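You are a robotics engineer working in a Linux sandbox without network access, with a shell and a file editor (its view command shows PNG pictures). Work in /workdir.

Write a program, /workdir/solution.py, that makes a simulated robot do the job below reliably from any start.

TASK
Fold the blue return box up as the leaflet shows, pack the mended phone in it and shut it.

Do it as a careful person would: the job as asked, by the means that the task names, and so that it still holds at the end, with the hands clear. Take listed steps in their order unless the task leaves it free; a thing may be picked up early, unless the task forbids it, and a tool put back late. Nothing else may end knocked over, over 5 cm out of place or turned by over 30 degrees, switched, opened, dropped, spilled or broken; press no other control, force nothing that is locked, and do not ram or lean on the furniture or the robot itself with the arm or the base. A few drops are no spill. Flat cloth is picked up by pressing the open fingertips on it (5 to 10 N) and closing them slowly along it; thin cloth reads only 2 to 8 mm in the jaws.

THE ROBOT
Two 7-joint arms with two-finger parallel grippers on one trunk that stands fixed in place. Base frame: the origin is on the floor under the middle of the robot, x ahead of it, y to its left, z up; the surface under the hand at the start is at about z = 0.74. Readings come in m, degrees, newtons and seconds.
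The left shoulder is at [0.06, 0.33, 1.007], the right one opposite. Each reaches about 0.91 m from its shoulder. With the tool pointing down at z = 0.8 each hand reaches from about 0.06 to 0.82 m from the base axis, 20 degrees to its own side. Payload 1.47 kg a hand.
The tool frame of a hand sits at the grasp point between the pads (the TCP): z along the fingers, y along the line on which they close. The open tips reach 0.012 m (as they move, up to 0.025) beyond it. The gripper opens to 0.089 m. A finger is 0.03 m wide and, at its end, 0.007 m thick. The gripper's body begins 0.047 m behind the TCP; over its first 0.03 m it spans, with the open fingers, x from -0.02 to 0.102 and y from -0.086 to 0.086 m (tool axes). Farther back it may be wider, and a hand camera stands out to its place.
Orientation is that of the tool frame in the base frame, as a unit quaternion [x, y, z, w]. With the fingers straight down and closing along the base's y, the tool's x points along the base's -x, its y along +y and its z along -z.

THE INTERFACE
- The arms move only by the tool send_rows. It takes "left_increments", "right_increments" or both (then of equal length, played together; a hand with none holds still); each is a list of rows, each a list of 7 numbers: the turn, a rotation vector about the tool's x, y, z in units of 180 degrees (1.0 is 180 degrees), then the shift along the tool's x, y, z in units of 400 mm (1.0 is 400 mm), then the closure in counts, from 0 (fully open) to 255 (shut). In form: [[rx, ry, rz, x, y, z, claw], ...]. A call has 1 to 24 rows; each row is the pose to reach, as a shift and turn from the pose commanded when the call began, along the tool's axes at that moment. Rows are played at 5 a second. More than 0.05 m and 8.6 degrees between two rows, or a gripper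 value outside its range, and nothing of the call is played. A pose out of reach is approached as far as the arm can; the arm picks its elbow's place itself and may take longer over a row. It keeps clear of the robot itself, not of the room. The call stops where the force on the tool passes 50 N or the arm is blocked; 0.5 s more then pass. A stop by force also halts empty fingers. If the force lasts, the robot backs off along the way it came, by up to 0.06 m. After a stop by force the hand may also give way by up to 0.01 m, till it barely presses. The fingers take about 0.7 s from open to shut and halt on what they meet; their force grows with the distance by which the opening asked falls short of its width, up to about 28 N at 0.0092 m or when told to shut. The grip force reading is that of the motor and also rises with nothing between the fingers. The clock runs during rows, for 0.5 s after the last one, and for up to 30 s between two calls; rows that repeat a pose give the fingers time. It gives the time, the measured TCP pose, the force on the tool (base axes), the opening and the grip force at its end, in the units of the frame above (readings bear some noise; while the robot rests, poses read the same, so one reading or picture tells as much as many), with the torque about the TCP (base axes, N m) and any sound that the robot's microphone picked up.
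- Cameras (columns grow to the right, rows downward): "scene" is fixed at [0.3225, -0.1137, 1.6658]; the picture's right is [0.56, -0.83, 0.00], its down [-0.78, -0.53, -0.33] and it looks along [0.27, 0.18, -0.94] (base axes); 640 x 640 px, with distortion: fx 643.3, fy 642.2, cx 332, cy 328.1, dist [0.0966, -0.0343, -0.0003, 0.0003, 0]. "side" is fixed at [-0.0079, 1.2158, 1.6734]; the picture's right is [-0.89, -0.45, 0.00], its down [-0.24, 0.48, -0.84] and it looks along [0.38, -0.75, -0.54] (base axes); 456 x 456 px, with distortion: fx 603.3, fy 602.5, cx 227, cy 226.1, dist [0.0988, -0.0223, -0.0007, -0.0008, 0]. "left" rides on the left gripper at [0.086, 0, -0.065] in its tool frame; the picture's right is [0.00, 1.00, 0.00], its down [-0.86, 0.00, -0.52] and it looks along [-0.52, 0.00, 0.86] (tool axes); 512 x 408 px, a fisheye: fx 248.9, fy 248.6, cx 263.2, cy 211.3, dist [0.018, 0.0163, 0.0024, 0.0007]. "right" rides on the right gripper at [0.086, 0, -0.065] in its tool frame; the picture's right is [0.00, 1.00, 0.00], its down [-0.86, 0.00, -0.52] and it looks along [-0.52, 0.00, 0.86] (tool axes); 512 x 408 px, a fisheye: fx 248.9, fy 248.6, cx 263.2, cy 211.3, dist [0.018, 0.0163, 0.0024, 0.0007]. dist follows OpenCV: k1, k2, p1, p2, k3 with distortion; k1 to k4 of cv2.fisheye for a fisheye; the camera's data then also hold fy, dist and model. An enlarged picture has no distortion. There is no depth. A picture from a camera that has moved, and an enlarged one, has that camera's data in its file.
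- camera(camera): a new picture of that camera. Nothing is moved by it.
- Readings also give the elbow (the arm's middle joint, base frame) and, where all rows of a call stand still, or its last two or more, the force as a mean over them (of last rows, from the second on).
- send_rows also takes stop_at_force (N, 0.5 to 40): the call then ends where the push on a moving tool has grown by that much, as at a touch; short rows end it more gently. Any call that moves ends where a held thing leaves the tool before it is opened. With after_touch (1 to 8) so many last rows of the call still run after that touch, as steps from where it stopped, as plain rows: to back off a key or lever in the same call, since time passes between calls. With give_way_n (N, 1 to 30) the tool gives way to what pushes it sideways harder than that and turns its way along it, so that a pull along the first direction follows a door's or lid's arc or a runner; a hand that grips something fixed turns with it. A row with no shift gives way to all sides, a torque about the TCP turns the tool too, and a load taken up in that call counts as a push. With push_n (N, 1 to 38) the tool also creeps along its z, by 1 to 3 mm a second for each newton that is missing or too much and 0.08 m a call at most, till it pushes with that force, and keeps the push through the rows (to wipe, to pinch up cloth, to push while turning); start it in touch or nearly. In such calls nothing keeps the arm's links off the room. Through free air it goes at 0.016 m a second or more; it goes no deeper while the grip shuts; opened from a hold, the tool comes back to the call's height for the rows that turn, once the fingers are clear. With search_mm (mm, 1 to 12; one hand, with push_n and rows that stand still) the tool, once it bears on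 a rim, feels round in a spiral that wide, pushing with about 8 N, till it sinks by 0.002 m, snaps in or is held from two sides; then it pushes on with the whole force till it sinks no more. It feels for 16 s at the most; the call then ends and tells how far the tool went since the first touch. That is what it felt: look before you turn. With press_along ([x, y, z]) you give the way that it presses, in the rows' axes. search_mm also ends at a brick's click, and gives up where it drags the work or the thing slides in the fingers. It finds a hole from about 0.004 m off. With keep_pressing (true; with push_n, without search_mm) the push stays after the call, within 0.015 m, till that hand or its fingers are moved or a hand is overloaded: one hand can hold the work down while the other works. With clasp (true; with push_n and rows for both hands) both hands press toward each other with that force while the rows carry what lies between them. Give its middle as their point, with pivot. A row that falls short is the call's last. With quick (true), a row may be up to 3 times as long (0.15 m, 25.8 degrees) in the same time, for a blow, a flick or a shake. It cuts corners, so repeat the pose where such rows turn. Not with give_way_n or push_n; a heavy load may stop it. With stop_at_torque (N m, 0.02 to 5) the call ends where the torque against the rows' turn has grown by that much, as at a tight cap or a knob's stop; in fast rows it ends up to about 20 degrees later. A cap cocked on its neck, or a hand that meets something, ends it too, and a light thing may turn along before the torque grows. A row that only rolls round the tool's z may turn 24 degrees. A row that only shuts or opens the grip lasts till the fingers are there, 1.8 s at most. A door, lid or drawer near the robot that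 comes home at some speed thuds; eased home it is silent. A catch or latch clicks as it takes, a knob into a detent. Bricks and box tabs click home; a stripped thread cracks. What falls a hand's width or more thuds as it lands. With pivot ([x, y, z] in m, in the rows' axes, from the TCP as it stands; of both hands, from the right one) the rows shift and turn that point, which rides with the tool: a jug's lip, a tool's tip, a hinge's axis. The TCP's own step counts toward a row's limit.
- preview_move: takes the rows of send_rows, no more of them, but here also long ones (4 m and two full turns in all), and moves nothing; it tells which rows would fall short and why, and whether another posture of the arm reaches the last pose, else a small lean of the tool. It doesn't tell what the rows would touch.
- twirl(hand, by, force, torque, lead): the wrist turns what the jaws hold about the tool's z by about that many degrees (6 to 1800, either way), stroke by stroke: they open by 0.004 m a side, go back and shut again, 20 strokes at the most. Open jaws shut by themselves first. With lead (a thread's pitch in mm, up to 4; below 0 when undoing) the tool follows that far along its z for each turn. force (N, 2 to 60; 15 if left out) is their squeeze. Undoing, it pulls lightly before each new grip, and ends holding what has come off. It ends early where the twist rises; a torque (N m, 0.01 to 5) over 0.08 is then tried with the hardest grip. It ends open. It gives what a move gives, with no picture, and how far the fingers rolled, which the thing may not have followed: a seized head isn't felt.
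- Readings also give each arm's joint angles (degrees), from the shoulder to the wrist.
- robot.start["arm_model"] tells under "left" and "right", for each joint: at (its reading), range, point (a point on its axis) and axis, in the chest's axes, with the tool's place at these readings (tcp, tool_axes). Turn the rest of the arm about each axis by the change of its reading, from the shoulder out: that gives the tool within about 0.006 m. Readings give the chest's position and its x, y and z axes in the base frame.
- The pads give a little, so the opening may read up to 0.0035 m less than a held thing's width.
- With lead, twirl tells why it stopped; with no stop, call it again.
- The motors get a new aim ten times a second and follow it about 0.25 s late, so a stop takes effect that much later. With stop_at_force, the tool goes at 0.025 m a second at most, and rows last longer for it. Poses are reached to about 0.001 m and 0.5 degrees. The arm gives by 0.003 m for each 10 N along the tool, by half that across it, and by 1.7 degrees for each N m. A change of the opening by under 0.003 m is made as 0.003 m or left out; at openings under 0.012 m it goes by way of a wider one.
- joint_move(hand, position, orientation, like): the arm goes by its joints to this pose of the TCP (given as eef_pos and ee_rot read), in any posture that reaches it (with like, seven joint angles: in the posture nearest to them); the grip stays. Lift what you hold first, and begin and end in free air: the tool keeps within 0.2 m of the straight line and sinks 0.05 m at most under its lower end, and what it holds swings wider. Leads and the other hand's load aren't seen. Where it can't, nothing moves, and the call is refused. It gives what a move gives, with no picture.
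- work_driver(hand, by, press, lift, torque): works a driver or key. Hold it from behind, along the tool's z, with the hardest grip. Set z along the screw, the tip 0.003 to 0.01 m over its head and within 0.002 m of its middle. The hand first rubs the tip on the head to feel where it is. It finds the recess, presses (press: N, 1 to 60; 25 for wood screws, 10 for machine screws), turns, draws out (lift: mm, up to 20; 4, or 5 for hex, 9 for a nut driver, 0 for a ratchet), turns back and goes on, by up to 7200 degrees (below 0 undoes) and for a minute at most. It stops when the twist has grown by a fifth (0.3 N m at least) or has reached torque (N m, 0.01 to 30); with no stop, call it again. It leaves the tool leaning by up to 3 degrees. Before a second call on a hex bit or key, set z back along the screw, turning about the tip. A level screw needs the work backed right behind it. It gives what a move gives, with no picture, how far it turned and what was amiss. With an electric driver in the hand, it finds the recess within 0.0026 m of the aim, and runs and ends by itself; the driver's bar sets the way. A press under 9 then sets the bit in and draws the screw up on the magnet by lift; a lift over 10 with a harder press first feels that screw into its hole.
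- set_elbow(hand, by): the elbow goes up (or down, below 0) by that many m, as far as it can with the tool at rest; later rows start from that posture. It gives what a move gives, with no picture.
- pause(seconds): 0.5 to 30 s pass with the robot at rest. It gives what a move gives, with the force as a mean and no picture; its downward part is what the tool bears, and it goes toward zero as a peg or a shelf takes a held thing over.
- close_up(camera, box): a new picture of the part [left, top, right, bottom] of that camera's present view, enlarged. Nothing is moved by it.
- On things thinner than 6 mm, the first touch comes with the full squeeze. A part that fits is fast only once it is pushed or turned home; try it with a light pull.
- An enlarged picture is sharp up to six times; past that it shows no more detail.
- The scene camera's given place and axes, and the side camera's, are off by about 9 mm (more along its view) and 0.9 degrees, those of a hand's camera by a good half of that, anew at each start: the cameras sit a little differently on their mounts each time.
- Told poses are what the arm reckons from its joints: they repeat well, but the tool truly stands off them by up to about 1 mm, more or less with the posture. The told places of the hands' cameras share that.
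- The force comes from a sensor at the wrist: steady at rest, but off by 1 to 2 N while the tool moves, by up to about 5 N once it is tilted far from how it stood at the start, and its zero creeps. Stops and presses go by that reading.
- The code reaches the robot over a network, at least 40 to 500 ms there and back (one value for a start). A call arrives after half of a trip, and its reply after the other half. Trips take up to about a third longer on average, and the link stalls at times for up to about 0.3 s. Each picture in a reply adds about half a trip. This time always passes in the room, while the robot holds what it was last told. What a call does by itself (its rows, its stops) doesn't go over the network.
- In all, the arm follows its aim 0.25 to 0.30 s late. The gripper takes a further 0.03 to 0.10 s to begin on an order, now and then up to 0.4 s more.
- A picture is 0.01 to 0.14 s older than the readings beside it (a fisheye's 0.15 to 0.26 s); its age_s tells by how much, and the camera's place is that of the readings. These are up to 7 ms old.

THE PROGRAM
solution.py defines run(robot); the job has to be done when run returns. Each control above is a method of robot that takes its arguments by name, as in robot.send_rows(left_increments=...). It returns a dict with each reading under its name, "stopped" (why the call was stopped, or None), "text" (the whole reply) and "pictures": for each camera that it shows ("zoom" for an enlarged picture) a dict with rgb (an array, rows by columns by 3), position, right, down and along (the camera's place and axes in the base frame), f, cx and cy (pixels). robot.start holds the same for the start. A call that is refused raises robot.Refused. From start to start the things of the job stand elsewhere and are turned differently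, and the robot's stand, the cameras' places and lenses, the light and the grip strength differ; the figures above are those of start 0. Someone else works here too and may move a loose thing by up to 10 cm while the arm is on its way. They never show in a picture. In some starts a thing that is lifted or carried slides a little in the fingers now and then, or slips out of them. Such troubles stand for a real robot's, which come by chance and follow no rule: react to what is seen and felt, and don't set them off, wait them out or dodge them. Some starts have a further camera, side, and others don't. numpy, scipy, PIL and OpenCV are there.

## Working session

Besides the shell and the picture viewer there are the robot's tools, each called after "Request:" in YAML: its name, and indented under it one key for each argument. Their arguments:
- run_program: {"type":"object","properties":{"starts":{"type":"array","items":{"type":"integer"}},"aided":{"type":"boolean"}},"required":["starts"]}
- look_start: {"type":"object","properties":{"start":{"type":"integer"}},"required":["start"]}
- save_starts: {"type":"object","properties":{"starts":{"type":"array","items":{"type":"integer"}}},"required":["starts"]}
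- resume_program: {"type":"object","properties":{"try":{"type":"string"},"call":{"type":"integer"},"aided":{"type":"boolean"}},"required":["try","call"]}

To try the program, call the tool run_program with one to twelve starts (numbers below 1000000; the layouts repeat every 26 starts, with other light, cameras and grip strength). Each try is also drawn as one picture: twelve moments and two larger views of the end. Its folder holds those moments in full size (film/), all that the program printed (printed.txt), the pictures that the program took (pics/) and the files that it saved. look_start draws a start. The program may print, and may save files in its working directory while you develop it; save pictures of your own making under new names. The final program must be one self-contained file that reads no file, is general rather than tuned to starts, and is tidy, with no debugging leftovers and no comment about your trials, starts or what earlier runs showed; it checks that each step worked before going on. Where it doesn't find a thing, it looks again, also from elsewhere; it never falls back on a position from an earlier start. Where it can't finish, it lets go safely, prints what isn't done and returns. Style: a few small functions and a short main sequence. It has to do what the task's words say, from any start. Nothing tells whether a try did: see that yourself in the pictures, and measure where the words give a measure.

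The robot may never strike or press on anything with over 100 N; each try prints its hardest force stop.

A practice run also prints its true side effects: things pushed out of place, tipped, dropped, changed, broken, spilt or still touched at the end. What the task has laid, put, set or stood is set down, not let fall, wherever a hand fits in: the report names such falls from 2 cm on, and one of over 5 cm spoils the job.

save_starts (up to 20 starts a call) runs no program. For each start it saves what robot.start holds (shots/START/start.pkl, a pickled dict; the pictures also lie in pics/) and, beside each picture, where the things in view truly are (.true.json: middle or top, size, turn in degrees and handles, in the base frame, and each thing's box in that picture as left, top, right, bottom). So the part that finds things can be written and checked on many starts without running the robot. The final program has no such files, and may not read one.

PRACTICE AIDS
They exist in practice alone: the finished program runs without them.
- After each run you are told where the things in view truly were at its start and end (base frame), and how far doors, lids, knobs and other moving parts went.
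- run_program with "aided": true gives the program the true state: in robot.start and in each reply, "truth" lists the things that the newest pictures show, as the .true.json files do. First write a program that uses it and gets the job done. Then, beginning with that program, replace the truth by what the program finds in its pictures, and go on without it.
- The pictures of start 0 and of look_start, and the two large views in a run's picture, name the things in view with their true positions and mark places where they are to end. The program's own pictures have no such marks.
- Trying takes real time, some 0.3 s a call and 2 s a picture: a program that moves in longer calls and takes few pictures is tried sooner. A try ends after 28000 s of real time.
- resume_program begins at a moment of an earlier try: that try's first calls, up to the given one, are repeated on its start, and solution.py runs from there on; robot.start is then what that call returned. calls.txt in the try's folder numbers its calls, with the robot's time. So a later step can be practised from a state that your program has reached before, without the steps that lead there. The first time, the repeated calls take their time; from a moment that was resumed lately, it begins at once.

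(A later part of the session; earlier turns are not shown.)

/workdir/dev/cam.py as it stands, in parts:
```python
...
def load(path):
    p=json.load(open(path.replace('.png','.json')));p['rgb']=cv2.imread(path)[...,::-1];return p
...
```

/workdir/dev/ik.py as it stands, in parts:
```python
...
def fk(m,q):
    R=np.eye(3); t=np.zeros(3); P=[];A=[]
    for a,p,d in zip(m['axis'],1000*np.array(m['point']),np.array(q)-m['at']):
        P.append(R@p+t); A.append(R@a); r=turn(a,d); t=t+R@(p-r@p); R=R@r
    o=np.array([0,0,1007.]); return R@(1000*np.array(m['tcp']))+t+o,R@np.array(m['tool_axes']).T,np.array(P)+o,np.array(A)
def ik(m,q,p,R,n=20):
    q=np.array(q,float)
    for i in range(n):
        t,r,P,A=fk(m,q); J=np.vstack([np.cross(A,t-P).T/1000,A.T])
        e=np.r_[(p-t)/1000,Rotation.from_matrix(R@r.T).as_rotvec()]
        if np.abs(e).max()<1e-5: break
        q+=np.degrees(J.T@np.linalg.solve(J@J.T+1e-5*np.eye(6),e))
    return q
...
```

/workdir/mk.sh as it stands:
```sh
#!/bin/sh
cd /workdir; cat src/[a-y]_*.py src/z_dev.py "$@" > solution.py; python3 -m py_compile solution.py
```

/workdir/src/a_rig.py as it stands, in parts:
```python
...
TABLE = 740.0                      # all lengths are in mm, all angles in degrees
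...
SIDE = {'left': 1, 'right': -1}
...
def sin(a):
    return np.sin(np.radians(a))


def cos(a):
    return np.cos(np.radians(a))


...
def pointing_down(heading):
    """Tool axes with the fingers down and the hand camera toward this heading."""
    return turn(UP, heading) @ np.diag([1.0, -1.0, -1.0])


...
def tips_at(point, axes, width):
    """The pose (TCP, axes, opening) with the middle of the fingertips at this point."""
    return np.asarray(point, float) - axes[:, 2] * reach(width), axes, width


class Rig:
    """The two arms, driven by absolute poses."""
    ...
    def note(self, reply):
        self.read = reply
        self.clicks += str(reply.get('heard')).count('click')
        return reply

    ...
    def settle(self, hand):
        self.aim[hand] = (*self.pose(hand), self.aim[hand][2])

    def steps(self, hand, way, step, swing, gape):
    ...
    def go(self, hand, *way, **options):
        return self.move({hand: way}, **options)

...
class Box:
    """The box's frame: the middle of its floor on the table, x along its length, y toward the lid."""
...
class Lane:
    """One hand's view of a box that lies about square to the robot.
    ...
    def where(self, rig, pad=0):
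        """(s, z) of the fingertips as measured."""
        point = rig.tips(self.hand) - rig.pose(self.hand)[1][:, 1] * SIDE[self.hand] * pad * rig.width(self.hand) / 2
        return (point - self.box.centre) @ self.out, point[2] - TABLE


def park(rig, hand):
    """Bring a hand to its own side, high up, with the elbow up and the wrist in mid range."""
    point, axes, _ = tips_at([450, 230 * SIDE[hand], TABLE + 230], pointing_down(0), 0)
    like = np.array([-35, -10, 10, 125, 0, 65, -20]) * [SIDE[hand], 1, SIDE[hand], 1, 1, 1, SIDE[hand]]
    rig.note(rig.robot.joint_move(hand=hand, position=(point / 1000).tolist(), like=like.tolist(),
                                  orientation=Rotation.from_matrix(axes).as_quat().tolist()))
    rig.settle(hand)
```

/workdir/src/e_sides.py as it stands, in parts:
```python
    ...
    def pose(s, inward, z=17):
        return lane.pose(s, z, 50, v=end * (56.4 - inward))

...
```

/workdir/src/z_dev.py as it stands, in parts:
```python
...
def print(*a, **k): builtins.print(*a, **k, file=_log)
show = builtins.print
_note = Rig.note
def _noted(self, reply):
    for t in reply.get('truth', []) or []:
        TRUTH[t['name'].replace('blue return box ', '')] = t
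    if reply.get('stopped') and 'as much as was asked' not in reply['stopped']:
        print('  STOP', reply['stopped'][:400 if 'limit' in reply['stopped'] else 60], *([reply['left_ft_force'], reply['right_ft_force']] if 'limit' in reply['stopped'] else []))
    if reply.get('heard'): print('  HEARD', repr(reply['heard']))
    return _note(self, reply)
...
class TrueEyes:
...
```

```bash
cd /workdir; python3 - <<'E'
s=open('src/z_dev.py').read()
s=s.replace("    if reply.get('heard'): print","""    _trace.write(' '.join(f'{x:.0f}' for x in [reply['time'], *[v for h in SIDE for v in (*(1000 * np.array(reply[h + '_eef_pos'])), *(1000 * np.array(reply[h + '_elbow'])), *reply[h + '_joint angles'])]]) + '\\n')
    if reply.get('heard'): print""")
s=s.replace("show = builtins.print","show = builtins.print; _trace = open('trace.txt', 'w', buffering=1)")
s=s.replace("[:400 if 'limit' in reply['stopped'] else 60]","[:130 if 'left the tool' not in reply['stopped'] else 58]")
open('src/z_dev.py','w').write(s)
E
cat > dev/x3.py <<'E'
def run(robot):
    global K
    rig = Rig(robot); eyes = TrueEyes(rig); K = 'fw'
    lane = Lane(Box(370, 6, -3), 'right', -32); hand = 'right'; edge = 104.5
    rig.aim['left'] = (*rig.pose('left'), 0)
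    s, z = lane.where(rig, 1)
    def say(): show(np.array(rig.read['right_elbow']) * 1000, rig.read['right_joint angles'], rig.read['stopped'])
    say()
    rig.go(hand, lane.pose(s + 20, z + 12, 30, 45, 1), step=15); say()
    rig.go(hand, lane.pose(edge + 25, max(z + 12, 50), 35), step=15); say()
    rig.note(robot.set_elbow(hand='right', by=0.1)); say()
    rig.settle(hand)
    rig.go(hand, lane.pose(edge + 25, max(z + 12, 50), 35), step=15); say()
    rig.go(hand, lane.pose(edge + 25, 55, 35), step=15); say()
    rig.go(hand, lane.pose(edge + 25, 15, 35), step=15); say()
    robot.camera(camera='scene'); robot.camera(camera='left')
E
./mk.sh dev/x3.py
```

```text
(no output)
```

Request:
resume_program:
  try: "071_start5"
  call: 47
  aided: true

```text
start 5: the program ran to its end; ended at 88 s after 8 calls; force stops 2, the hardest at 50 N; side effects: return box back is still touched; picture: runs/072_start5/film.png
truly, at the start (base frame, m): blue return box middle [0.392, -0.018, 0.741], turned -40.0 degrees; mended phone middle [0.392, -0.277, 0.748], turned -53.0 degrees; blue return box inside top [0.395, -0.015, 0.743], turned -40.0 degrees; blue return box lid middle [0.495, 0.103, 0.741], turned to -0.0 degrees (shut 90.0, open 0.0); blue return box back wall middle [0.444, 0.043, 0.741], turned to -0.0 degrees (shut 90.0, open 0.0); blue return box left lid wing middle [0.417, 0.172, 0.741], turned to 0.0 degrees (shut 90.0, open 0.0); blue return box left back ear middle [0.352, 0.119, 0.741], turned to 0.0 degrees (shut 90.0, open 0.0); blue return box tuck flap middle [0.544, 0.16, 0.741], turned to -0.0 degrees (shut 90.0, open 0.0); blue return box right lid wing middle [0.576, 0.037, 0.741], turned to 0.0 degrees (shut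 90.0, open 0.0); blue return box right back ear middle [0.534, -0.036, 0.741], turned to 0.0 degrees (shut 90.0, open 0.0); blue return box left outer wall middle [0.299, 0.061, 0.741], turned to -0.0 degrees (shut 90.0, open 0.0); blue return box left wall top middle [0.278, 0.079, 0.741], turned to 0.0 degrees (shut 90.0, open 0.0); blue return box right outer wall middle [0.485, -0.098, 0.741], turned to 0.0 degrees (shut 90.0, open 0.0); blue return box left inner wall middle [0.257, 0.096, 0.741], turned to 0.0 degrees (shut 90.0, open 0.0); blue return box front wall middle [0.34, -0.08, 0.741], turned to 0.0 degrees (shut 90.0, open 0.0); blue return box right wall top middle [0.506, -0.116, 0.741], turned to 0.0 degrees (shut 90.0, open 0.0)
truly, at the end (base frame, m): blue return box middle [0.369, 0.006, 0.751], turned -3.0 degrees; mended phone middle [0.388, -0.296, 0.748], turned -90.0 degrees; blue return box inside top [0.369, 0.01, 0.752], turned -3.0 degrees; blue return box back wall middle [0.374, 0.086, 0.742], turned to 10.0 degrees (shut 90.0, open 0.0); blue return box front wall middle [0.365, -0.073, 0.766], turned to 0.7 degrees (shut 90.0, open 0.0); blue return box lid middle [0.378, 0.164, 0.742], turned to 0.5 degrees (shut 90.0, open 0.0); blue return box left back ear middle [0.255, 0.091, 0.742], turned to 0.3 degrees (shut 90.0, open 0.0); blue return box left lid wing middle [0.275, 0.172, 0.742], turned to 0.4 degrees (shut 90.0, open 0.0); blue return box left front ear middle [0.245, -0.065, 0.766], turned to 0.5 degrees (shut 90.0, open 0.0); blue return box left outer wall middle [0.247, 0.013, 0.752], turned to 1.4 degrees (shut 90.0, open 0.0); blue return box left wall top middle [0.22, 0.015, 0.753], turned to -0.0 degrees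 (shut 90.0, open 0.0); blue return box tuck flap middle [0.383, 0.239, 0.743], turned to 0.4 degrees (shut 90.0, open 0.0); blue return box right back ear middle [0.493, 0.077, 0.742], turned to 0.3 degrees (shut 90.0, open 0.0); blue return box right lid wing middle [0.483, 0.16, 0.742], turned to 0.4 degrees (shut 90.0, open 0.0); blue return box right front ear middle [0.484, -0.079, 0.766], turned to 0.2 degrees (shut 90.0, open 0.0); blue return box left inner wall middle [0.193, 0.017, 0.753], turned to -0.0 degrees (shut 90.0, open 0.0)
truly, parts that move: blue return box lid turns from 90 (shut) to 0 (open) degrees: -0 at the start, -0 to 0.5 on the way, 0.5 at the end; blue return box back wall turns from 90 (shut) to 0 (open) degrees: -0 at the start, -0.1 to 41.6 on the way, 10 at the end; blue return box left lid wing turns from 90 (shut) to 0 (open) degrees: 0 at the start, 0 to 0.4 on the way, 0.4 at the end; blue return box left back ear turns from 90 (shut) to 0 (open) degrees: 0 at the start, 0 to 0.3 on the way, 0.3 at the end; blue return box tuck flap turns from 90 (shut) to 0 (open) degrees: -0 at the start, -0 to 0.4 on the way, 0.4 at the end; blue return box right lid wing turns from 90 (shut) to 0 (open) degrees: 0 at the start, 0 to 0.4 on the way, 0.4 at the end; blue return box right back ear turns from 90 (shut) to 0 (open) degrees: 0 at the start, 0 to 0.3 on the way, 0.3 at the end; blue return box left outer wall turns from 90 (shut) to 0 (open) degrees: -0 at the start, -0 to 1.7 on the way, 1.4 at the end
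[  35.9 -337.9 1304.1] [34.2, -14.6, 7.7, 152.6, 42.5, 29.9, 10.1] None
[  18.  -355.  1300.9] [34.8, -19.5, 3.3, 156.0, 48.9, 31.9, 1.0] None
[  -8.  -367.  1293.7] [27.4, -25.3, -1.8, 162.5, 52.9, 37.8, -13.4] stopped in row 6 (right hand): the arm was blocked (forearm on something outside); the commanded pose is now the measured one
[  -8.  -367.  1293.7] [27.4, -25.2, -1.8, 162.5, 52.8, 37.8, -13.4] None
[ -20. -371. 1291.] [25.1, -27.7, -4.0, 163.7, 50.6, 40.1, -14.5] None
[  54. -341. 1304.] [31.6, -12.1, -7.4, 163.1, 70.5, 31.3, -35.7] None
[ 100.9 -312.2 1301. ] [33.0, -1.5, -7.7, 160.1, 84.6, 30.5, -50.6] None
```

```bash
cd /workdir; python3 - <<'E'
import pickle,cv2,numpy as np
I=[]
for i in range(26):
    s=pickle.load(open(f'shots/{i}/start.pkl','rb'))
    if 'side' in s['pictures']:
        p=s['pictures']['side']; o=cv2.resize(p['rgb'][...,::-1],(330,330)); cv2.putText(o,f"{i} {np.round(p['position'],1)}",(4,16),0,0.5,(0,0,255),1); I.append(o)
print(len(I))
while len(I)%4: I.append(np.zeros_like(I[0]))
cv2.imwrite('dev/v.png',np.vstack([np.hstack(I[i:i+4]) for i in range(0,len(I),4)]))
s=pickle.load(open(f'shots/5/start.pkl','rb')); m=s['arm_model']['right']
for k in m: print(k,np.round(m[k],3).tolist())
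E
```

```text
26
at [-64.56, -36.41, 52.98, 121.9, 28.47, 82.98, 158.41]
range [[-175.0, 175.0], [-116.0, 118.0], [-175.0, 175.0], [-3.0, 181.0], [-175.0, 175.0], [-95.0, 178.0], [-175.0, 175.0]]
point [[0.06, -0.33, 0.0], [0.06, -0.33, 0.0], [-0.015, -0.173, 0.236], [0.034, -0.178, 0.255], [0.372, -0.271, 0.28], [0.372, -0.271, 0.28], [0.442, -0.299, 0.183]]
axis [[0.0, 0.0, 1.0], [0.903, 0.43, 0.0], [-0.255, 0.536, 0.805], [0.268, 0.839, -0.474], [0.924, -0.364, -0.122], [0.366, 0.93, -0.001], [-0.0, -0.001, -1.0]]Traceback (most recent call last):
  File "<stdin>", line 11, in <module>
    return _wrapfunc(a, 'round', decimals=decimals, out=out)
    return _wrapit(obj, method, *args, **kwds)
    result = getattr(arr, method)(*args, **kwds)
numpy._core._exceptions._UFuncOutputCastingError: Cannot cast ufunc 'multiply' output from dtype('float64') to dtype('bool') with casting rule 'same_kind'
```

View /workdir/dev/v.png

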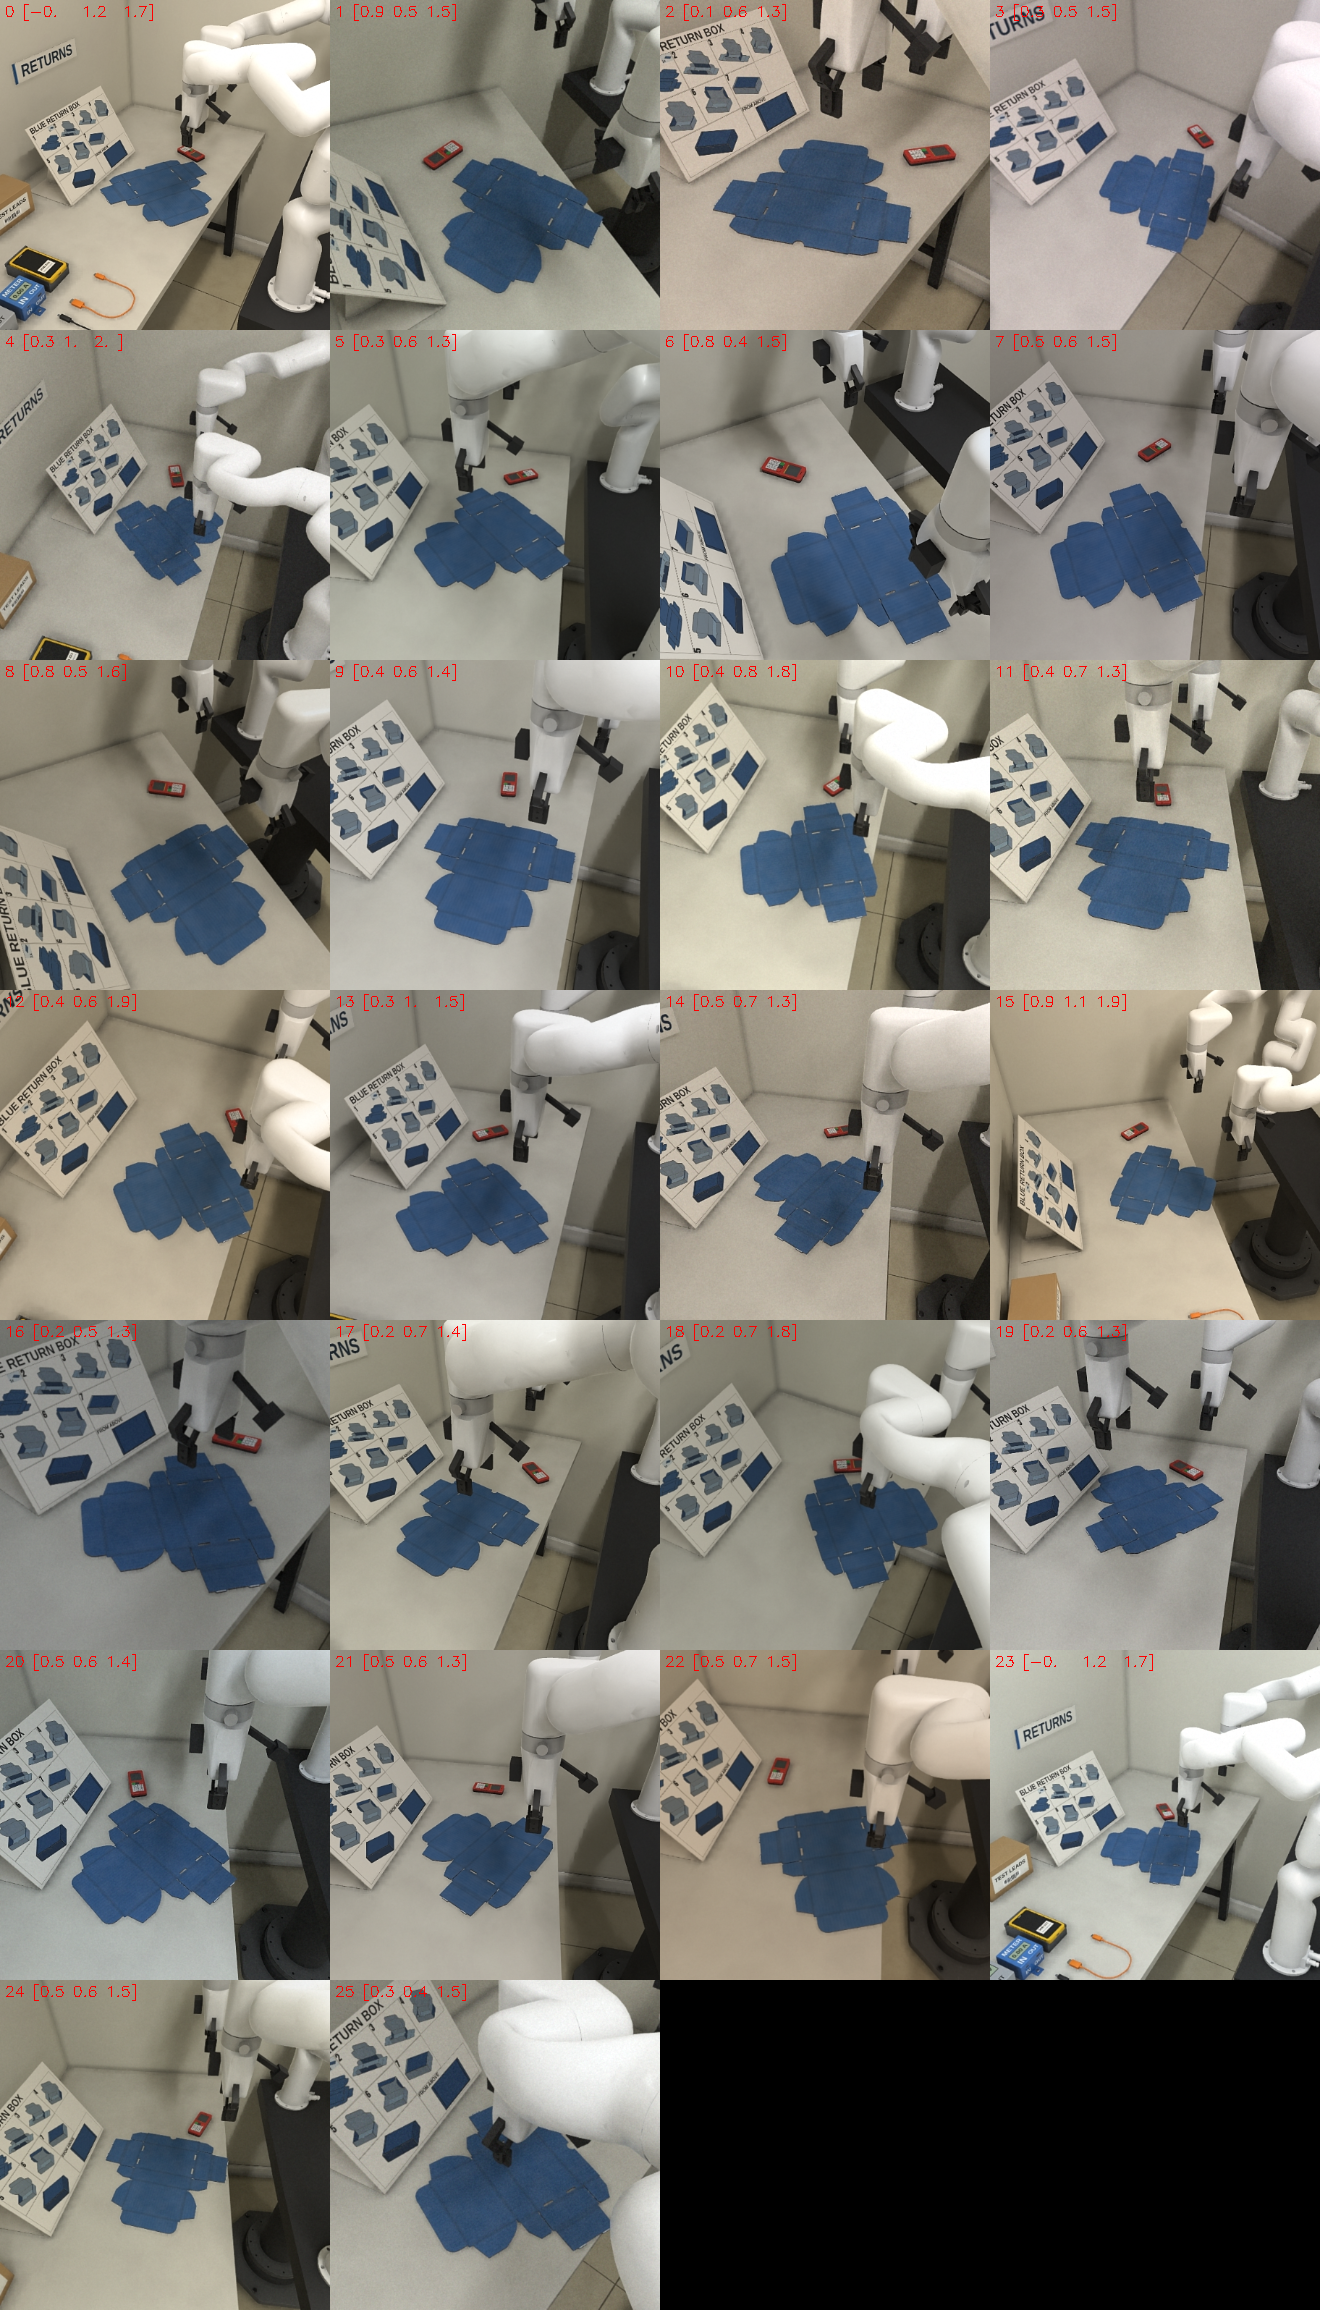

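```bash
cd /workdir; cat > dev/ik3.py <<'E'
import sys; sys.path.insert(0,'dev')
exec(open('dev/ik.py').read().split("if __name__")[0])
s=pickle.load(open('/workdir/shots/5/start.pkl','rb')); m=s['arm_model']['right']
p,R,_=tips_at([450,-230,TABLE+230],pointing_down(0),0)
class Rb: start=s
rig=Rig(Rb)
def ymin(q):
    t,r,P,A=fk(m,q); a=A[3]; return min(P[3][1]+sg*110*a[1]-45*np.sqrt(1-a[1]**2) for sg in (-1,))
for like in ([35,-10,-10,125,0,65,20],[70,10,-50,125,0,65,20],[80,15,-60,125,-10,65,20],[90,20,-70,125,-20,65,20]):
    q=ik(m,like,p,R); print('park',q,fk(m,q)[2][3],ymin(q))
    rig.aim['right']=(p,R,0)
    L=Lane(Box(370,6,-3),'right',-32); M=Lane(Box(435,68,90),'right')
    for tag,way in (('edge',[L.pose(112,60,6,45,1),L.pose(104,1,6,45,1)]),('lifted',[L.pose(57,112,26,45,1)]),('away',[L.pose(77,124,30,45,1),L.pose(130,124,35)]),('slip',[L.pose(95,6,35)]),('over',[L.pose(30,18,35)]),
       ('ear',[M.pose(190,130),M.pose(165,65,50,v=-104)]),('ear2',[M.pose(70,17,50,v=-20)]),('roll',[M.pose(225,100,35)]),('wing',[M.pose(200,190,0,v=-80),M.pose(162,130,45,v=-120)])):
        for pp,r,w in rig.steps('right',way,10,3): q=ik(m,q,pp,r)
        rig.aim['right']=way[-1]; print('  ',tag,fk(m,q)[2][3],q,round(ymin(q)))
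E
python3 dev/ik3.py
```

```text
park [ 30.3 -14.3 -14.5 126.8  -3.9  67.1  17.7] [  46.7 -353.1 1303.5] -471.3158573781258Traceback (most recent call last):
  File "/workdir/dev/ik3.py", line 15, in <module>
    for pp,r,w in rig.steps('right',way,10,3): q=ik(m,q,pp,r)
                  ~~~~~~~~~^^^^^^^^^^^^^^^^^^
TypeError: Rig.steps() missing 1 required positional argument: 'gape'
```

```bash
cd /workdir; sed -i "s/way,10,3)/way,10,3,99)/" dev/ik3.py; python3 dev/ik3.py
```

```text
park [ 30.3 -14.3 -14.5 126.8  -3.9  67.1  17.7] [  46.7 -353.1 1303.5] -471.3158573781258
   edge [ 117.2 -277.1 1294.3] [ 43.2   5.   -0.6 152.5  13.3  18.7  33.1] -388
   lifted [  44.8 -349.1 1303.7] [ 44.8 -14.8  -3.1 153.4  39.3  28.1  11.8] -461
   away [  -7.9 -405.4 1286.9] [ 38.8 -29.4 -18.  164.9  42.2  35.   -8.6] -524
   slip [ 114.1 -286.7 1296.5] [ 58.    3.6 -25.9 156.3  93.2  29.4 -52.3] -404
   over [ 114.1 -264.4 1292.3] [ 63.2   6.7 -20.8 149.8  96.3  26.  -44.7] -376
   ear [  94.2 -374.6 1299.3] [ 74.7 -12.  -58.4 161.1  78.5  38.4 -54.4] -493
   ear2 [ 144.1 -174.5 1246.5] [ 74.7  29.1 -49.5 137.8 103.7  62.3 -55.7] -290
   roll [ 103.3 -368.6 1299. ] [ 79.9  -9.4 -70.1 145.1  42.3  39.9 -23.9] -486
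   wing [  41.3 -517.8 1237.2] [ 71.  -44.3 -55.9 170.   17.6  22.6   3.5] -630
park [ 76.3 -25.2 -53.8 126.  -21.3  70.9  32.6] [  78.2 -434.2 1285.3] -551.4004345522338
   edge [  91.2 -247.9 1291.4] [ 97.2   8.9 -51.7 151.3  31.2  21.5  20.1] -356
   lifted [  99.  -415.5 1289.5] [ 88.9 -23.2 -50.7 155.7   4.4  21.9  37. ] -526
   away [  33.4 -513.9 1239.6] [ 68.3 -43.6 -55.6 167.4  -4.7  27.1  24.3] -627
   slip [ 196.7 -457.6 1238.6] [ 121.2  -35.4 -103.8  166.1    4.6   -5.6    9.7] -573
   over [ 224.1 -408.  1242.8] [ 138.5  -33.7 -106.   160.1   10.4   -8.6   16.7] -519
   ear [ 126.8 -560.1 1183.7] [ 93.6 -51.8 -96.2 168.4 -10.1   8.8   5.9] -664
   ear2 [ 275.9 -481.3 1145.3] [ 134.6  -57.5 -115.2  145.9   -5.1   -2.3    7.2] -587
   roll [ 123.  -504.8 1239.6] [ 93.4 -38.1 -86.5 147.7  -6.4  30.6  11.7] -619
   wing [  56.1 -556.2 1200.5] [ 76.5 -52.4 -69.  170.2 -11.2  22.   22.9] -661
park [ 81.9 -28.8 -57.5 125.6 -25.2  72.5  35.9] [  87.4 -451.8 1277.3] -567.1352034617145
   edge [  79.3 -235.1 1288.5] [106.7  11.8 -60.3 150.6  37.9  23.3  15.3] -342
   lifted [ 112.3 -431.2 1282.1] [ 94.4 -26.3 -57.6 155.7  -5.8  22.   44.4] -541
   away [  40.9 -531.8 1225. ] [ 71.5 -47.1 -61.  167.1 -15.1  27.9  31.4] -642
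   slip [ 197.3 -459.7 1237.1] [ 121.2  -35.3 -107.3  166.    -8.1   -5.6   19.2] -576
   over [ 224.1 -408.6 1242.6] [ 138.6  -33.2 -109.1  160.3   -1.7   -8.6   26.2] -522
   ear [ 126.6 -566.  1175.8] [ 93.5 -53.3 -98.6 168.  -18.4   9.2  11.7] -668
   ear2 [ 276.3 -484.3 1141.4] [ 134.3  -58.2 -116.5  145.7  -13.    -2.2   13.6] -590
   roll [ 125.2 -519.4 1227.2] [ 93.8 -41.7 -87.5 147.5 -13.3  31.3  16.8] -631
   wing [  59.  -563.4 1191.8] [ 77.4 -54.2 -71.4 170.  -17.1  22.5  26.9] -666
park [ 70.6 -22.4 -49.5 126.2 -18.   69.7  29.8] [  71.  -419.  1290.9] -537.1604267427891
   edge [  98.2 -255.6 1292.7] [ 88.6   7.4 -43.7 151.6  26.8  20.5  23.3] -365
   lifted [  88.7 -403.1 1294.2] [ 83.6 -20.9 -44.3 155.5  12.2  22.4  31.4] -514
   away [  27.3 -498.9 1249.9] [ 65.3 -41.  -50.9 167.4   3.7  27.1  18.5] -614
   slip [ 196.8 -455.5 1239.7] [ 121.3  -35.5 -101.2  165.8   15.1   -5.5    1.9] -570
   over [ 224.5 -407.  1242.8] [ 138.6  -34.  -103.7  159.6   20.3   -8.6    8.8] -517
   ear [ 126.9 -555.8 1189.1] [ 93.7 -50.8 -94.5 168.5  -3.9   8.7   1.7] -660
   ear2 [ 275.7 -479.1 1147.9] [ 134.8  -57.1 -114.3  146.     0.6   -2.3    2.6] -584
   roll [ 121.3 -493.8 1247.9] [ 93.1 -35.5 -85.7 147.8  -1.2  30.5   7.9] -609
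   wing [  54.1 -551.1 1206.3] [ 75.8 -51.2 -67.2 170.4  -7.1  21.8  20.1] -657
```

```bash
cd /workdir; cat > dev/ik3.py <<'E'
import sys; sys.path.insert(0,'dev')
exec(open('dev/ik.py').read().split("if __name__")[0])
s=pickle.load(open('/workdir/shots/5/start.pkl','rb')); m=s['arm_model']['right']
p,R,_=tips_at([450,-230,TABLE+230],pointing_down(0),0)
def ymin(q):
    t,r,P,A=fk(m,q); a=A[3]; return min(P[3][1]+sg*110*a[1]-45*np.sqrt(1-a[1]**2) for sg in (-1,))
q=ik(m,[35,-10,-10,125,0,65,20],p,R); prev=-np.eye(7)[0]
for i in range(60):
    t,r,P,A=fk(m,q); J=np.vstack([np.cross(A,t-P).T/1000,A.T]); n=np.linalg.svd(J)[2][-1]; n*=np.sign(n@prev); prev=n
    if i%4==0: print(q,P[3],round(ymin(q)))
    q=ik(m,q+3*n,p,R)
E
python3 dev/ik3.py
```

```text
[ 30.3 -14.3 -14.5 126.8  -3.9  67.1  17.7] [  46.7 -353.1 1303.5] -471
[ 21.7 -13.9  -6.7 126.8  -1.7  67.   15.9] [  43.9 -343.  1304. ] -461
[ 13.1 -13.8   1.2 126.8   0.3  67.   14.1] [  41.3 -333.2 1304.1] -451
[  4.5 -14.    9.1 126.8   2.4  67.   12.4] [  38.9 -323.3 1303.9] -441
[ -4.2 -14.5  17.  126.8   4.5  67.1  10.5] [  36.6 -313.  1303.3] -430
[-12.7 -15.3  24.7 126.7   6.9  67.4   8.5] [  34.3 -301.7 1302.2] -419
[-21.3 -16.6  32.3 126.7   9.5  67.7   6.3] [  32.  -289.  1300.5] -406
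[-29.7 -18.4  39.6 126.5  12.5  68.3   3.7] [  29.8 -274.2 1297.9] -392
[-38.  -20.9  46.4 126.3  16.   69.2   0.7] [  27.7 -256.5 1293.7] -375
[-45.8 -24.3  52.5 126.   20.3  70.5  -2.9] [  26.1 -235.3 1287.2] -354
[-53.1 -28.8  57.5 125.6  25.2  72.5  -7.1] [  25.4 -210.3 1277.4] -329
[-59.5 -34.3  61.2 125.1  30.6  75.4 -11.7] [  26.6 -182.6 1263.5] -300
[-65.2 -40.5  63.4 124.4  36.2  79.  -16.4] [  30.2 -153.9 1245.2] -269
[-70.2 -47.2  64.4 123.6  41.8  83.5 -21.1] [  36.9 -126.2 1222.7] -237
[-74.7 -54.2  64.5 122.8  47.1  88.6 -25.4] [  46.6 -101.  1196.8] -205
```

```bash
cd /workdir; cat > dev/x3.py <<'E'
def run(robot):
    rig = Rig(robot); park(rig, 'left'); hand = 'right'
    def say(tag): show(tag, np.round(np.array(rig.read['right_elbow']) * 1000), np.round(rig.read['right_joint angles']), (rig.read['stopped'] or '')[:70])
    point, axes, _ = tips_at([450, -230, TABLE + 230], pointing_down(0), 0)
    rig.note(robot.joint_move(hand=hand, position=(point / 1000).tolist(), like=[-45, -24, 52, 126, 20, 70, -3], orientation=Rotation.from_matrix(axes).as_quat().tolist())); rig.settle(hand); say('park')
    L=Lane(Box(370,6,-3),'right',-32); M=Lane(Box(435,68,90),'right')
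    for tag,way in (('edge',[L.pose(112,60,6,45,1),L.pose(104,25,6,45,1)]),('lifted',[L.pose(57,112,26,45,1)]),('away',[L.pose(77,124,30,45,1),L.pose(130,124,35)]),('slip',[L.pose(95,25,35)]),('over',[L.pose(30,25,35)]),
       ('ear',[M.pose(190,130),M.pose(165,65,50,v=-104)]),('ear2',[M.pose(70,25,50,v=-20)]),('roll',[M.pose(225,100,35)]),('wing',[M.pose(200,190,0,v=-80),M.pose(162,130,45,v=-120)]), ('park', [(point, axes, 0)])):
        rig.go(hand, *way); say(tag)
E
./mk.sh dev/x3.py
```

```text
(no output)
```

Request:
run_program:
  starts: [5]
  aided: true

```text
start 5: the program ran to its end; ended at 27 s after 12 calls; force stops 0; side effects: none; picture: runs/073_start5/film.png
truly, at the start (base frame, m): blue return box middle [0.392, -0.018, 0.741], turned -40.0 degrees; mended phone middle [0.392, -0.277, 0.748], turned -53.0 degrees; blue return box inside top [0.395, -0.015, 0.743], turned -40.0 degrees; blue return box lid middle [0.495, 0.103, 0.741], turned to -0.0 degrees (shut 90.0, open 0.0); blue return box back wall middle [0.444, 0.043, 0.741], turned to -0.0 degrees (shut 90.0, open 0.0); blue return box left lid wing middle [0.417, 0.172, 0.741], turned to 0.0 degrees (shut 90.0, open 0.0); blue return box left back ear middle [0.352, 0.119, 0.741], turned to 0.0 degrees (shut 90.0, open 0.0); blue return box tuck flap middle [0.544, 0.16, 0.741], turned to -0.0 degrees (shut 90.0, open 0.0); blue return box right lid wing middle [0.576, 0.037, 0.741], turned to 0.0 degrees (shut 90.0, open 0.0); blue return box right back ear middle [0.534, -0.036, 0.741], turned to 0.0 degrees (shut 90.0, open 0.0); blue return box left outer wall middle [0.299, 0.061, 0.741], turned to -0.0 degrees (shut 90.0, open 0.0); blue return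 box left wall top middle [0.278, 0.079, 0.741], turned to 0.0 degrees (shut 90.0, open 0.0); blue return box right outer wall middle [0.485, -0.098, 0.741], turned to 0.0 degrees (shut 90.0, open 0.0); blue return box left inner wall middle [0.257, 0.096, 0.741], turned to 0.0 degrees (shut 90.0, open 0.0); blue return box front wall middle [0.34, -0.08, 0.741], turned to 0.0 degrees (shut 90.0, open 0.0); blue return box right wall top middle [0.506, -0.116, 0.741], turned to 0.0 degrees (shut 90.0, open 0.0)
truly, at the end (base frame, m): blue return box middle [0.392, -0.018, 0.741], turned -40.0 degrees; mended phone middle [0.392, -0.277, 0.748], turned -53.0 degrees; blue return box inside top [0.395, -0.015, 0.743], turned -40.0 degrees; blue return box left lid wing middle [0.417, 0.172, 0.741], turned to 0.0 degrees (shut 90.0, open 0.0); blue return box right front ear middle [0.432, -0.156, 0.741], turned to -0.0 degrees (shut 90.0, open 0.0); blue return box tuck flap middle [0.544, 0.16, 0.741], turned to -0.0 degrees (shut 90.0, open 0.0); blue return box right inner wall middle [0.527, -0.133, 0.741], turned to 0.0 degrees (shut 90.0, open 0.0); blue return box right wall top middle [0.506, -0.116, 0.741], turned to 0.0 degrees (shut 90.0, open 0.0); blue return box lid middle [0.495, 0.103, 0.741], turned to -0.0 degrees (shut 90.0, open 0.0); blue return box right outer wall middle [0.485, -0.098, 0.741], turned to 0.0 degrees (shut 90.0, open 0.0); blue return box left back ear middle [0.352, 0.119, 0.741], turned to 0.0 degrees (shut 90.0, open 0.0); blue return box front wall middle [0.34, -0.08, 0.741], turned to 0.0 degrees (shut 90.0, open 0.0); blue return box back wall middle [0.444, 0.043, 0.741], turned to -0.0 degrees (shut 90.0, open 0.0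); blue return box right back ear middle [0.534, -0.036, 0.741], turned to 0.0 degrees (shut 90.0, open 0.0); blue return box left outer wall middle [0.299, 0.061, 0.741], turned to -0.0 degrees (shut 90.0, open 0.0); blue return box left wall top middle [0.278, 0.079, 0.741], turned to 0.0 degrees (shut 90.0, open 0.0)
truly, parts that move: blue return box lid turns from 90 (shut) to 0 (open) degrees: -0 at the start, -0 to -0 on the way, -0 at the end; blue return box back wall turns from 90 (shut) to 0 (open) degrees: -0 at the start, -0 to -0 on the way, -0 at the end; blue return box left lid wing turns from 90 (shut) to 0 (open) degrees: 0 at the start, 0 to 0 on the way, 0 at the end; blue return box left back ear turns from 90 (shut) to 0 (open) degrees: 0 at the start, 0 to 0 on the way, 0 at the end; blue return box tuck flap turns from 90 (shut) to 0 (open) degrees: -0 at the start, -0 to -0 on the way, -0 at the end; blue return box right lid wing turns from 90 (shut) to 0 (open) degrees: 0 at the start, 0 to 0 on the way, 0 at the end; blue return box right back ear turns from 90 (shut) to 0 (open) degrees: 0 at the start, 0 to 0 on the way, 0 at the end; blue return box left outer wall turns from 90 (shut) to 0 (open) degrees: -0 at the start, -0 to -0 on the way, -0 at the end
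park [  27. -231. 1286.] [-47. -25.  54. 126.  21.  71.  -3.] 
edge [  27. -216. 1280.] [-47. -21.  94. 149.  48.  34.   8.] 
lifted [ -27. -257. 1282.] [-17. -26.  56. 150.  65.  46.  -6.] 
away [ -52. -263. 1275.] [-17. -34.  36. 162.  68.  58. -27.] 
slip [  92. -298. 1301.] [-16.  -3.  48. 158.  88.  30. -46.] 
over [ 136. -300. 1293.] [-10.   8.  53. 150.  92.  18. -44.] 
ear [  75. -308. 1303.] [-13.  -7.  28. 161.  85.  51. -57.] 
ear2 [ 210. -312. 1263.] [ -4.  22.  32. 137.  89.  34. -58.] 
roll [  96. -318. 1302.] [-13.  -3.  22. 144.  53.  47. -32.] 
wing [ -30. -324. 1291.] [  4. -27.  15. 164.  71.  53. -34.] 
park [  32. -296. 1301.] [-17. -16.  28. 127.   9.  68.   7.]
```

```bash
cd /workdir; cat dev/cam.py; python3 - <<'E'
import json,glob,numpy as np
T={}
for f in sorted(glob.glob('shots/9/pics/*.true.json')):
    d=json.load(open(f)); 
    for t in (d if isinstance(d,list) else d.get('things',d)): T[t['name']]=t
print(json.dumps(T['blue return box'])); print(json.dumps(T['blue return box lid'])); print(json.dumps(T['mended phone']))
b=T['blue return box']; c=np.array(b['centre']); a=np.radians(b['yaw']); R=np.array([[np.cos(a),-np.sin(a),0],[np.sin(a),np.cos(a),0],[0,0,1]])
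for k,t in T.items():
    if 'pivot' in t: print(k[16:], np.round((np.array(t['centre'])-c)@R*1000,1), np.round(np.array(t['size'])*1000,1), np.round((np.array(t['pivot'])-c)@R*1000,1), np.round(np.array(t['axis'])@R,2))
E
ls runs/*/pics/*zoom.png | head -20
```

```text
import numpy as np, cv2, json
def project(pic, P):
    P=np.asarray(P,float); d=P-np.asarray(pic['position'])
    X=d@np.asarray(pic['right']);Y=d@np.asarray(pic['down']);Z=d@np.asarray(pic['along'])
    f=pic['f'];fy=pic.get('fy',f);k=pic.get('dist')
    if pic.get('model')=='fisheye':
        r=np.hypot(X,Y);t=np.arctan2(r,Z);t2=t*t
        s=t*(1+t2*(k[0]+t2*(k[1]+t2*(k[2]+t2*k[3]))))/np.maximum(r,1e-9);x=X*s;y=Y*s
    else:
        x=X/Z;y=Y/Z
        if k is not None:
            r2=x*x+y*y;s=1+r2*(k[0]+r2*(k[1]+r2*k[4]))
            x,y=x*s+2*k[2]*x*y+k[3]*(r2+2*x*x),y*s+k[2]*(r2+2*y*y)+2*k[3]*x*y
    return np.stack([f*x+pic['cx'],fy*y+pic['cy']],-1)
def load(path):
    p=json.load(open(path.replace('.png','.json')));p['rgb']=cv2.imread(path)[...,::-1];return p
def ortho(pic,c,yaw,xr,yr,res,z=0.743):
    xs=np.arange(xr[0],xr[1],res);ys=np.arange(yr[1],yr[0],-res)
    X,Y=np.meshgrid(xs,ys);a=np.radians(yaw)
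    P=np.stack([c[0]+X*np.cos(a)-Y*np.sin(a),c[1]+X*np.sin(a)+Y*np.cos(a),np.full_like(X,z)],-1)
    uv=project(pic,P).astype(np.float32)
    return cv2.remap(np.ascontiguousarray(pic['rgb']),uv[...,0],uv[...,1],cv2.INTER_CUBIC)
{"name": "blue return box", "centre": [0.54, 0.083, 0.741], "size": [0.196, 0.113, 0.003], "yaw": 2.0, "tilt": 0, "foot_top_z": [0.74, 0.743], "box": [176, 233, 289, 298]}
{"name": "blue return box lid", "centre": [0.534, 0.242, 0.741], "moves": "turns", "axis": [1.0, 0.04, 0.0], "pivot": [0.536, 0.187, 0.741], "now": -0.0, "shut_open": [90.0, 0.0], "box": [146, 294, 265, 374]}
{"name": "mended phone", "centre": [0.6, -0.204, 0.748], "size": [0.05, 0.118, 0.017], "yaw": -167.0, "tilt": 0, "foot_top_z": [0.74, 0.757], "box": [236, 155, 259, 189]}
runs/003_start13/pics/001_zoom.png
runs/003_start13/pics/002_zoom.png
runs/003_start13/pics/003_zoom.png
runs/003_start13/pics/004_zoom.png
runs/004_start6/pics/001_zoom.png
runs/004_start6/pics/002_zoom.png
runs/004_start6/pics/003_zoom.png
runs/004_start6/pics/004_zoom.png
runs/004_start6/pics/005_zoom.png
runs/004_start6/pics/006_zoom.png
runs/005_start6/pics/004_zoom.png
runs/005_start6/pics/005_zoom.png
runs/005_start6/pics/007_zoom.png
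runs/005_start6/pics/010_zoom.png
runs/008_start6/pics/015_zoom.png
runs/008_start6/pics/020_zoom.png
runs/008_start6/pics/036_zoom.png
runs/008_start6/pics/041_zoom.png
runs/010_start6/pics/015_zoom.png
runs/015_start6/pics/020_zoom.pngTraceback (most recent call last):
  File "<stdin>", line 9, in <module>
KeyError: 'size'
```

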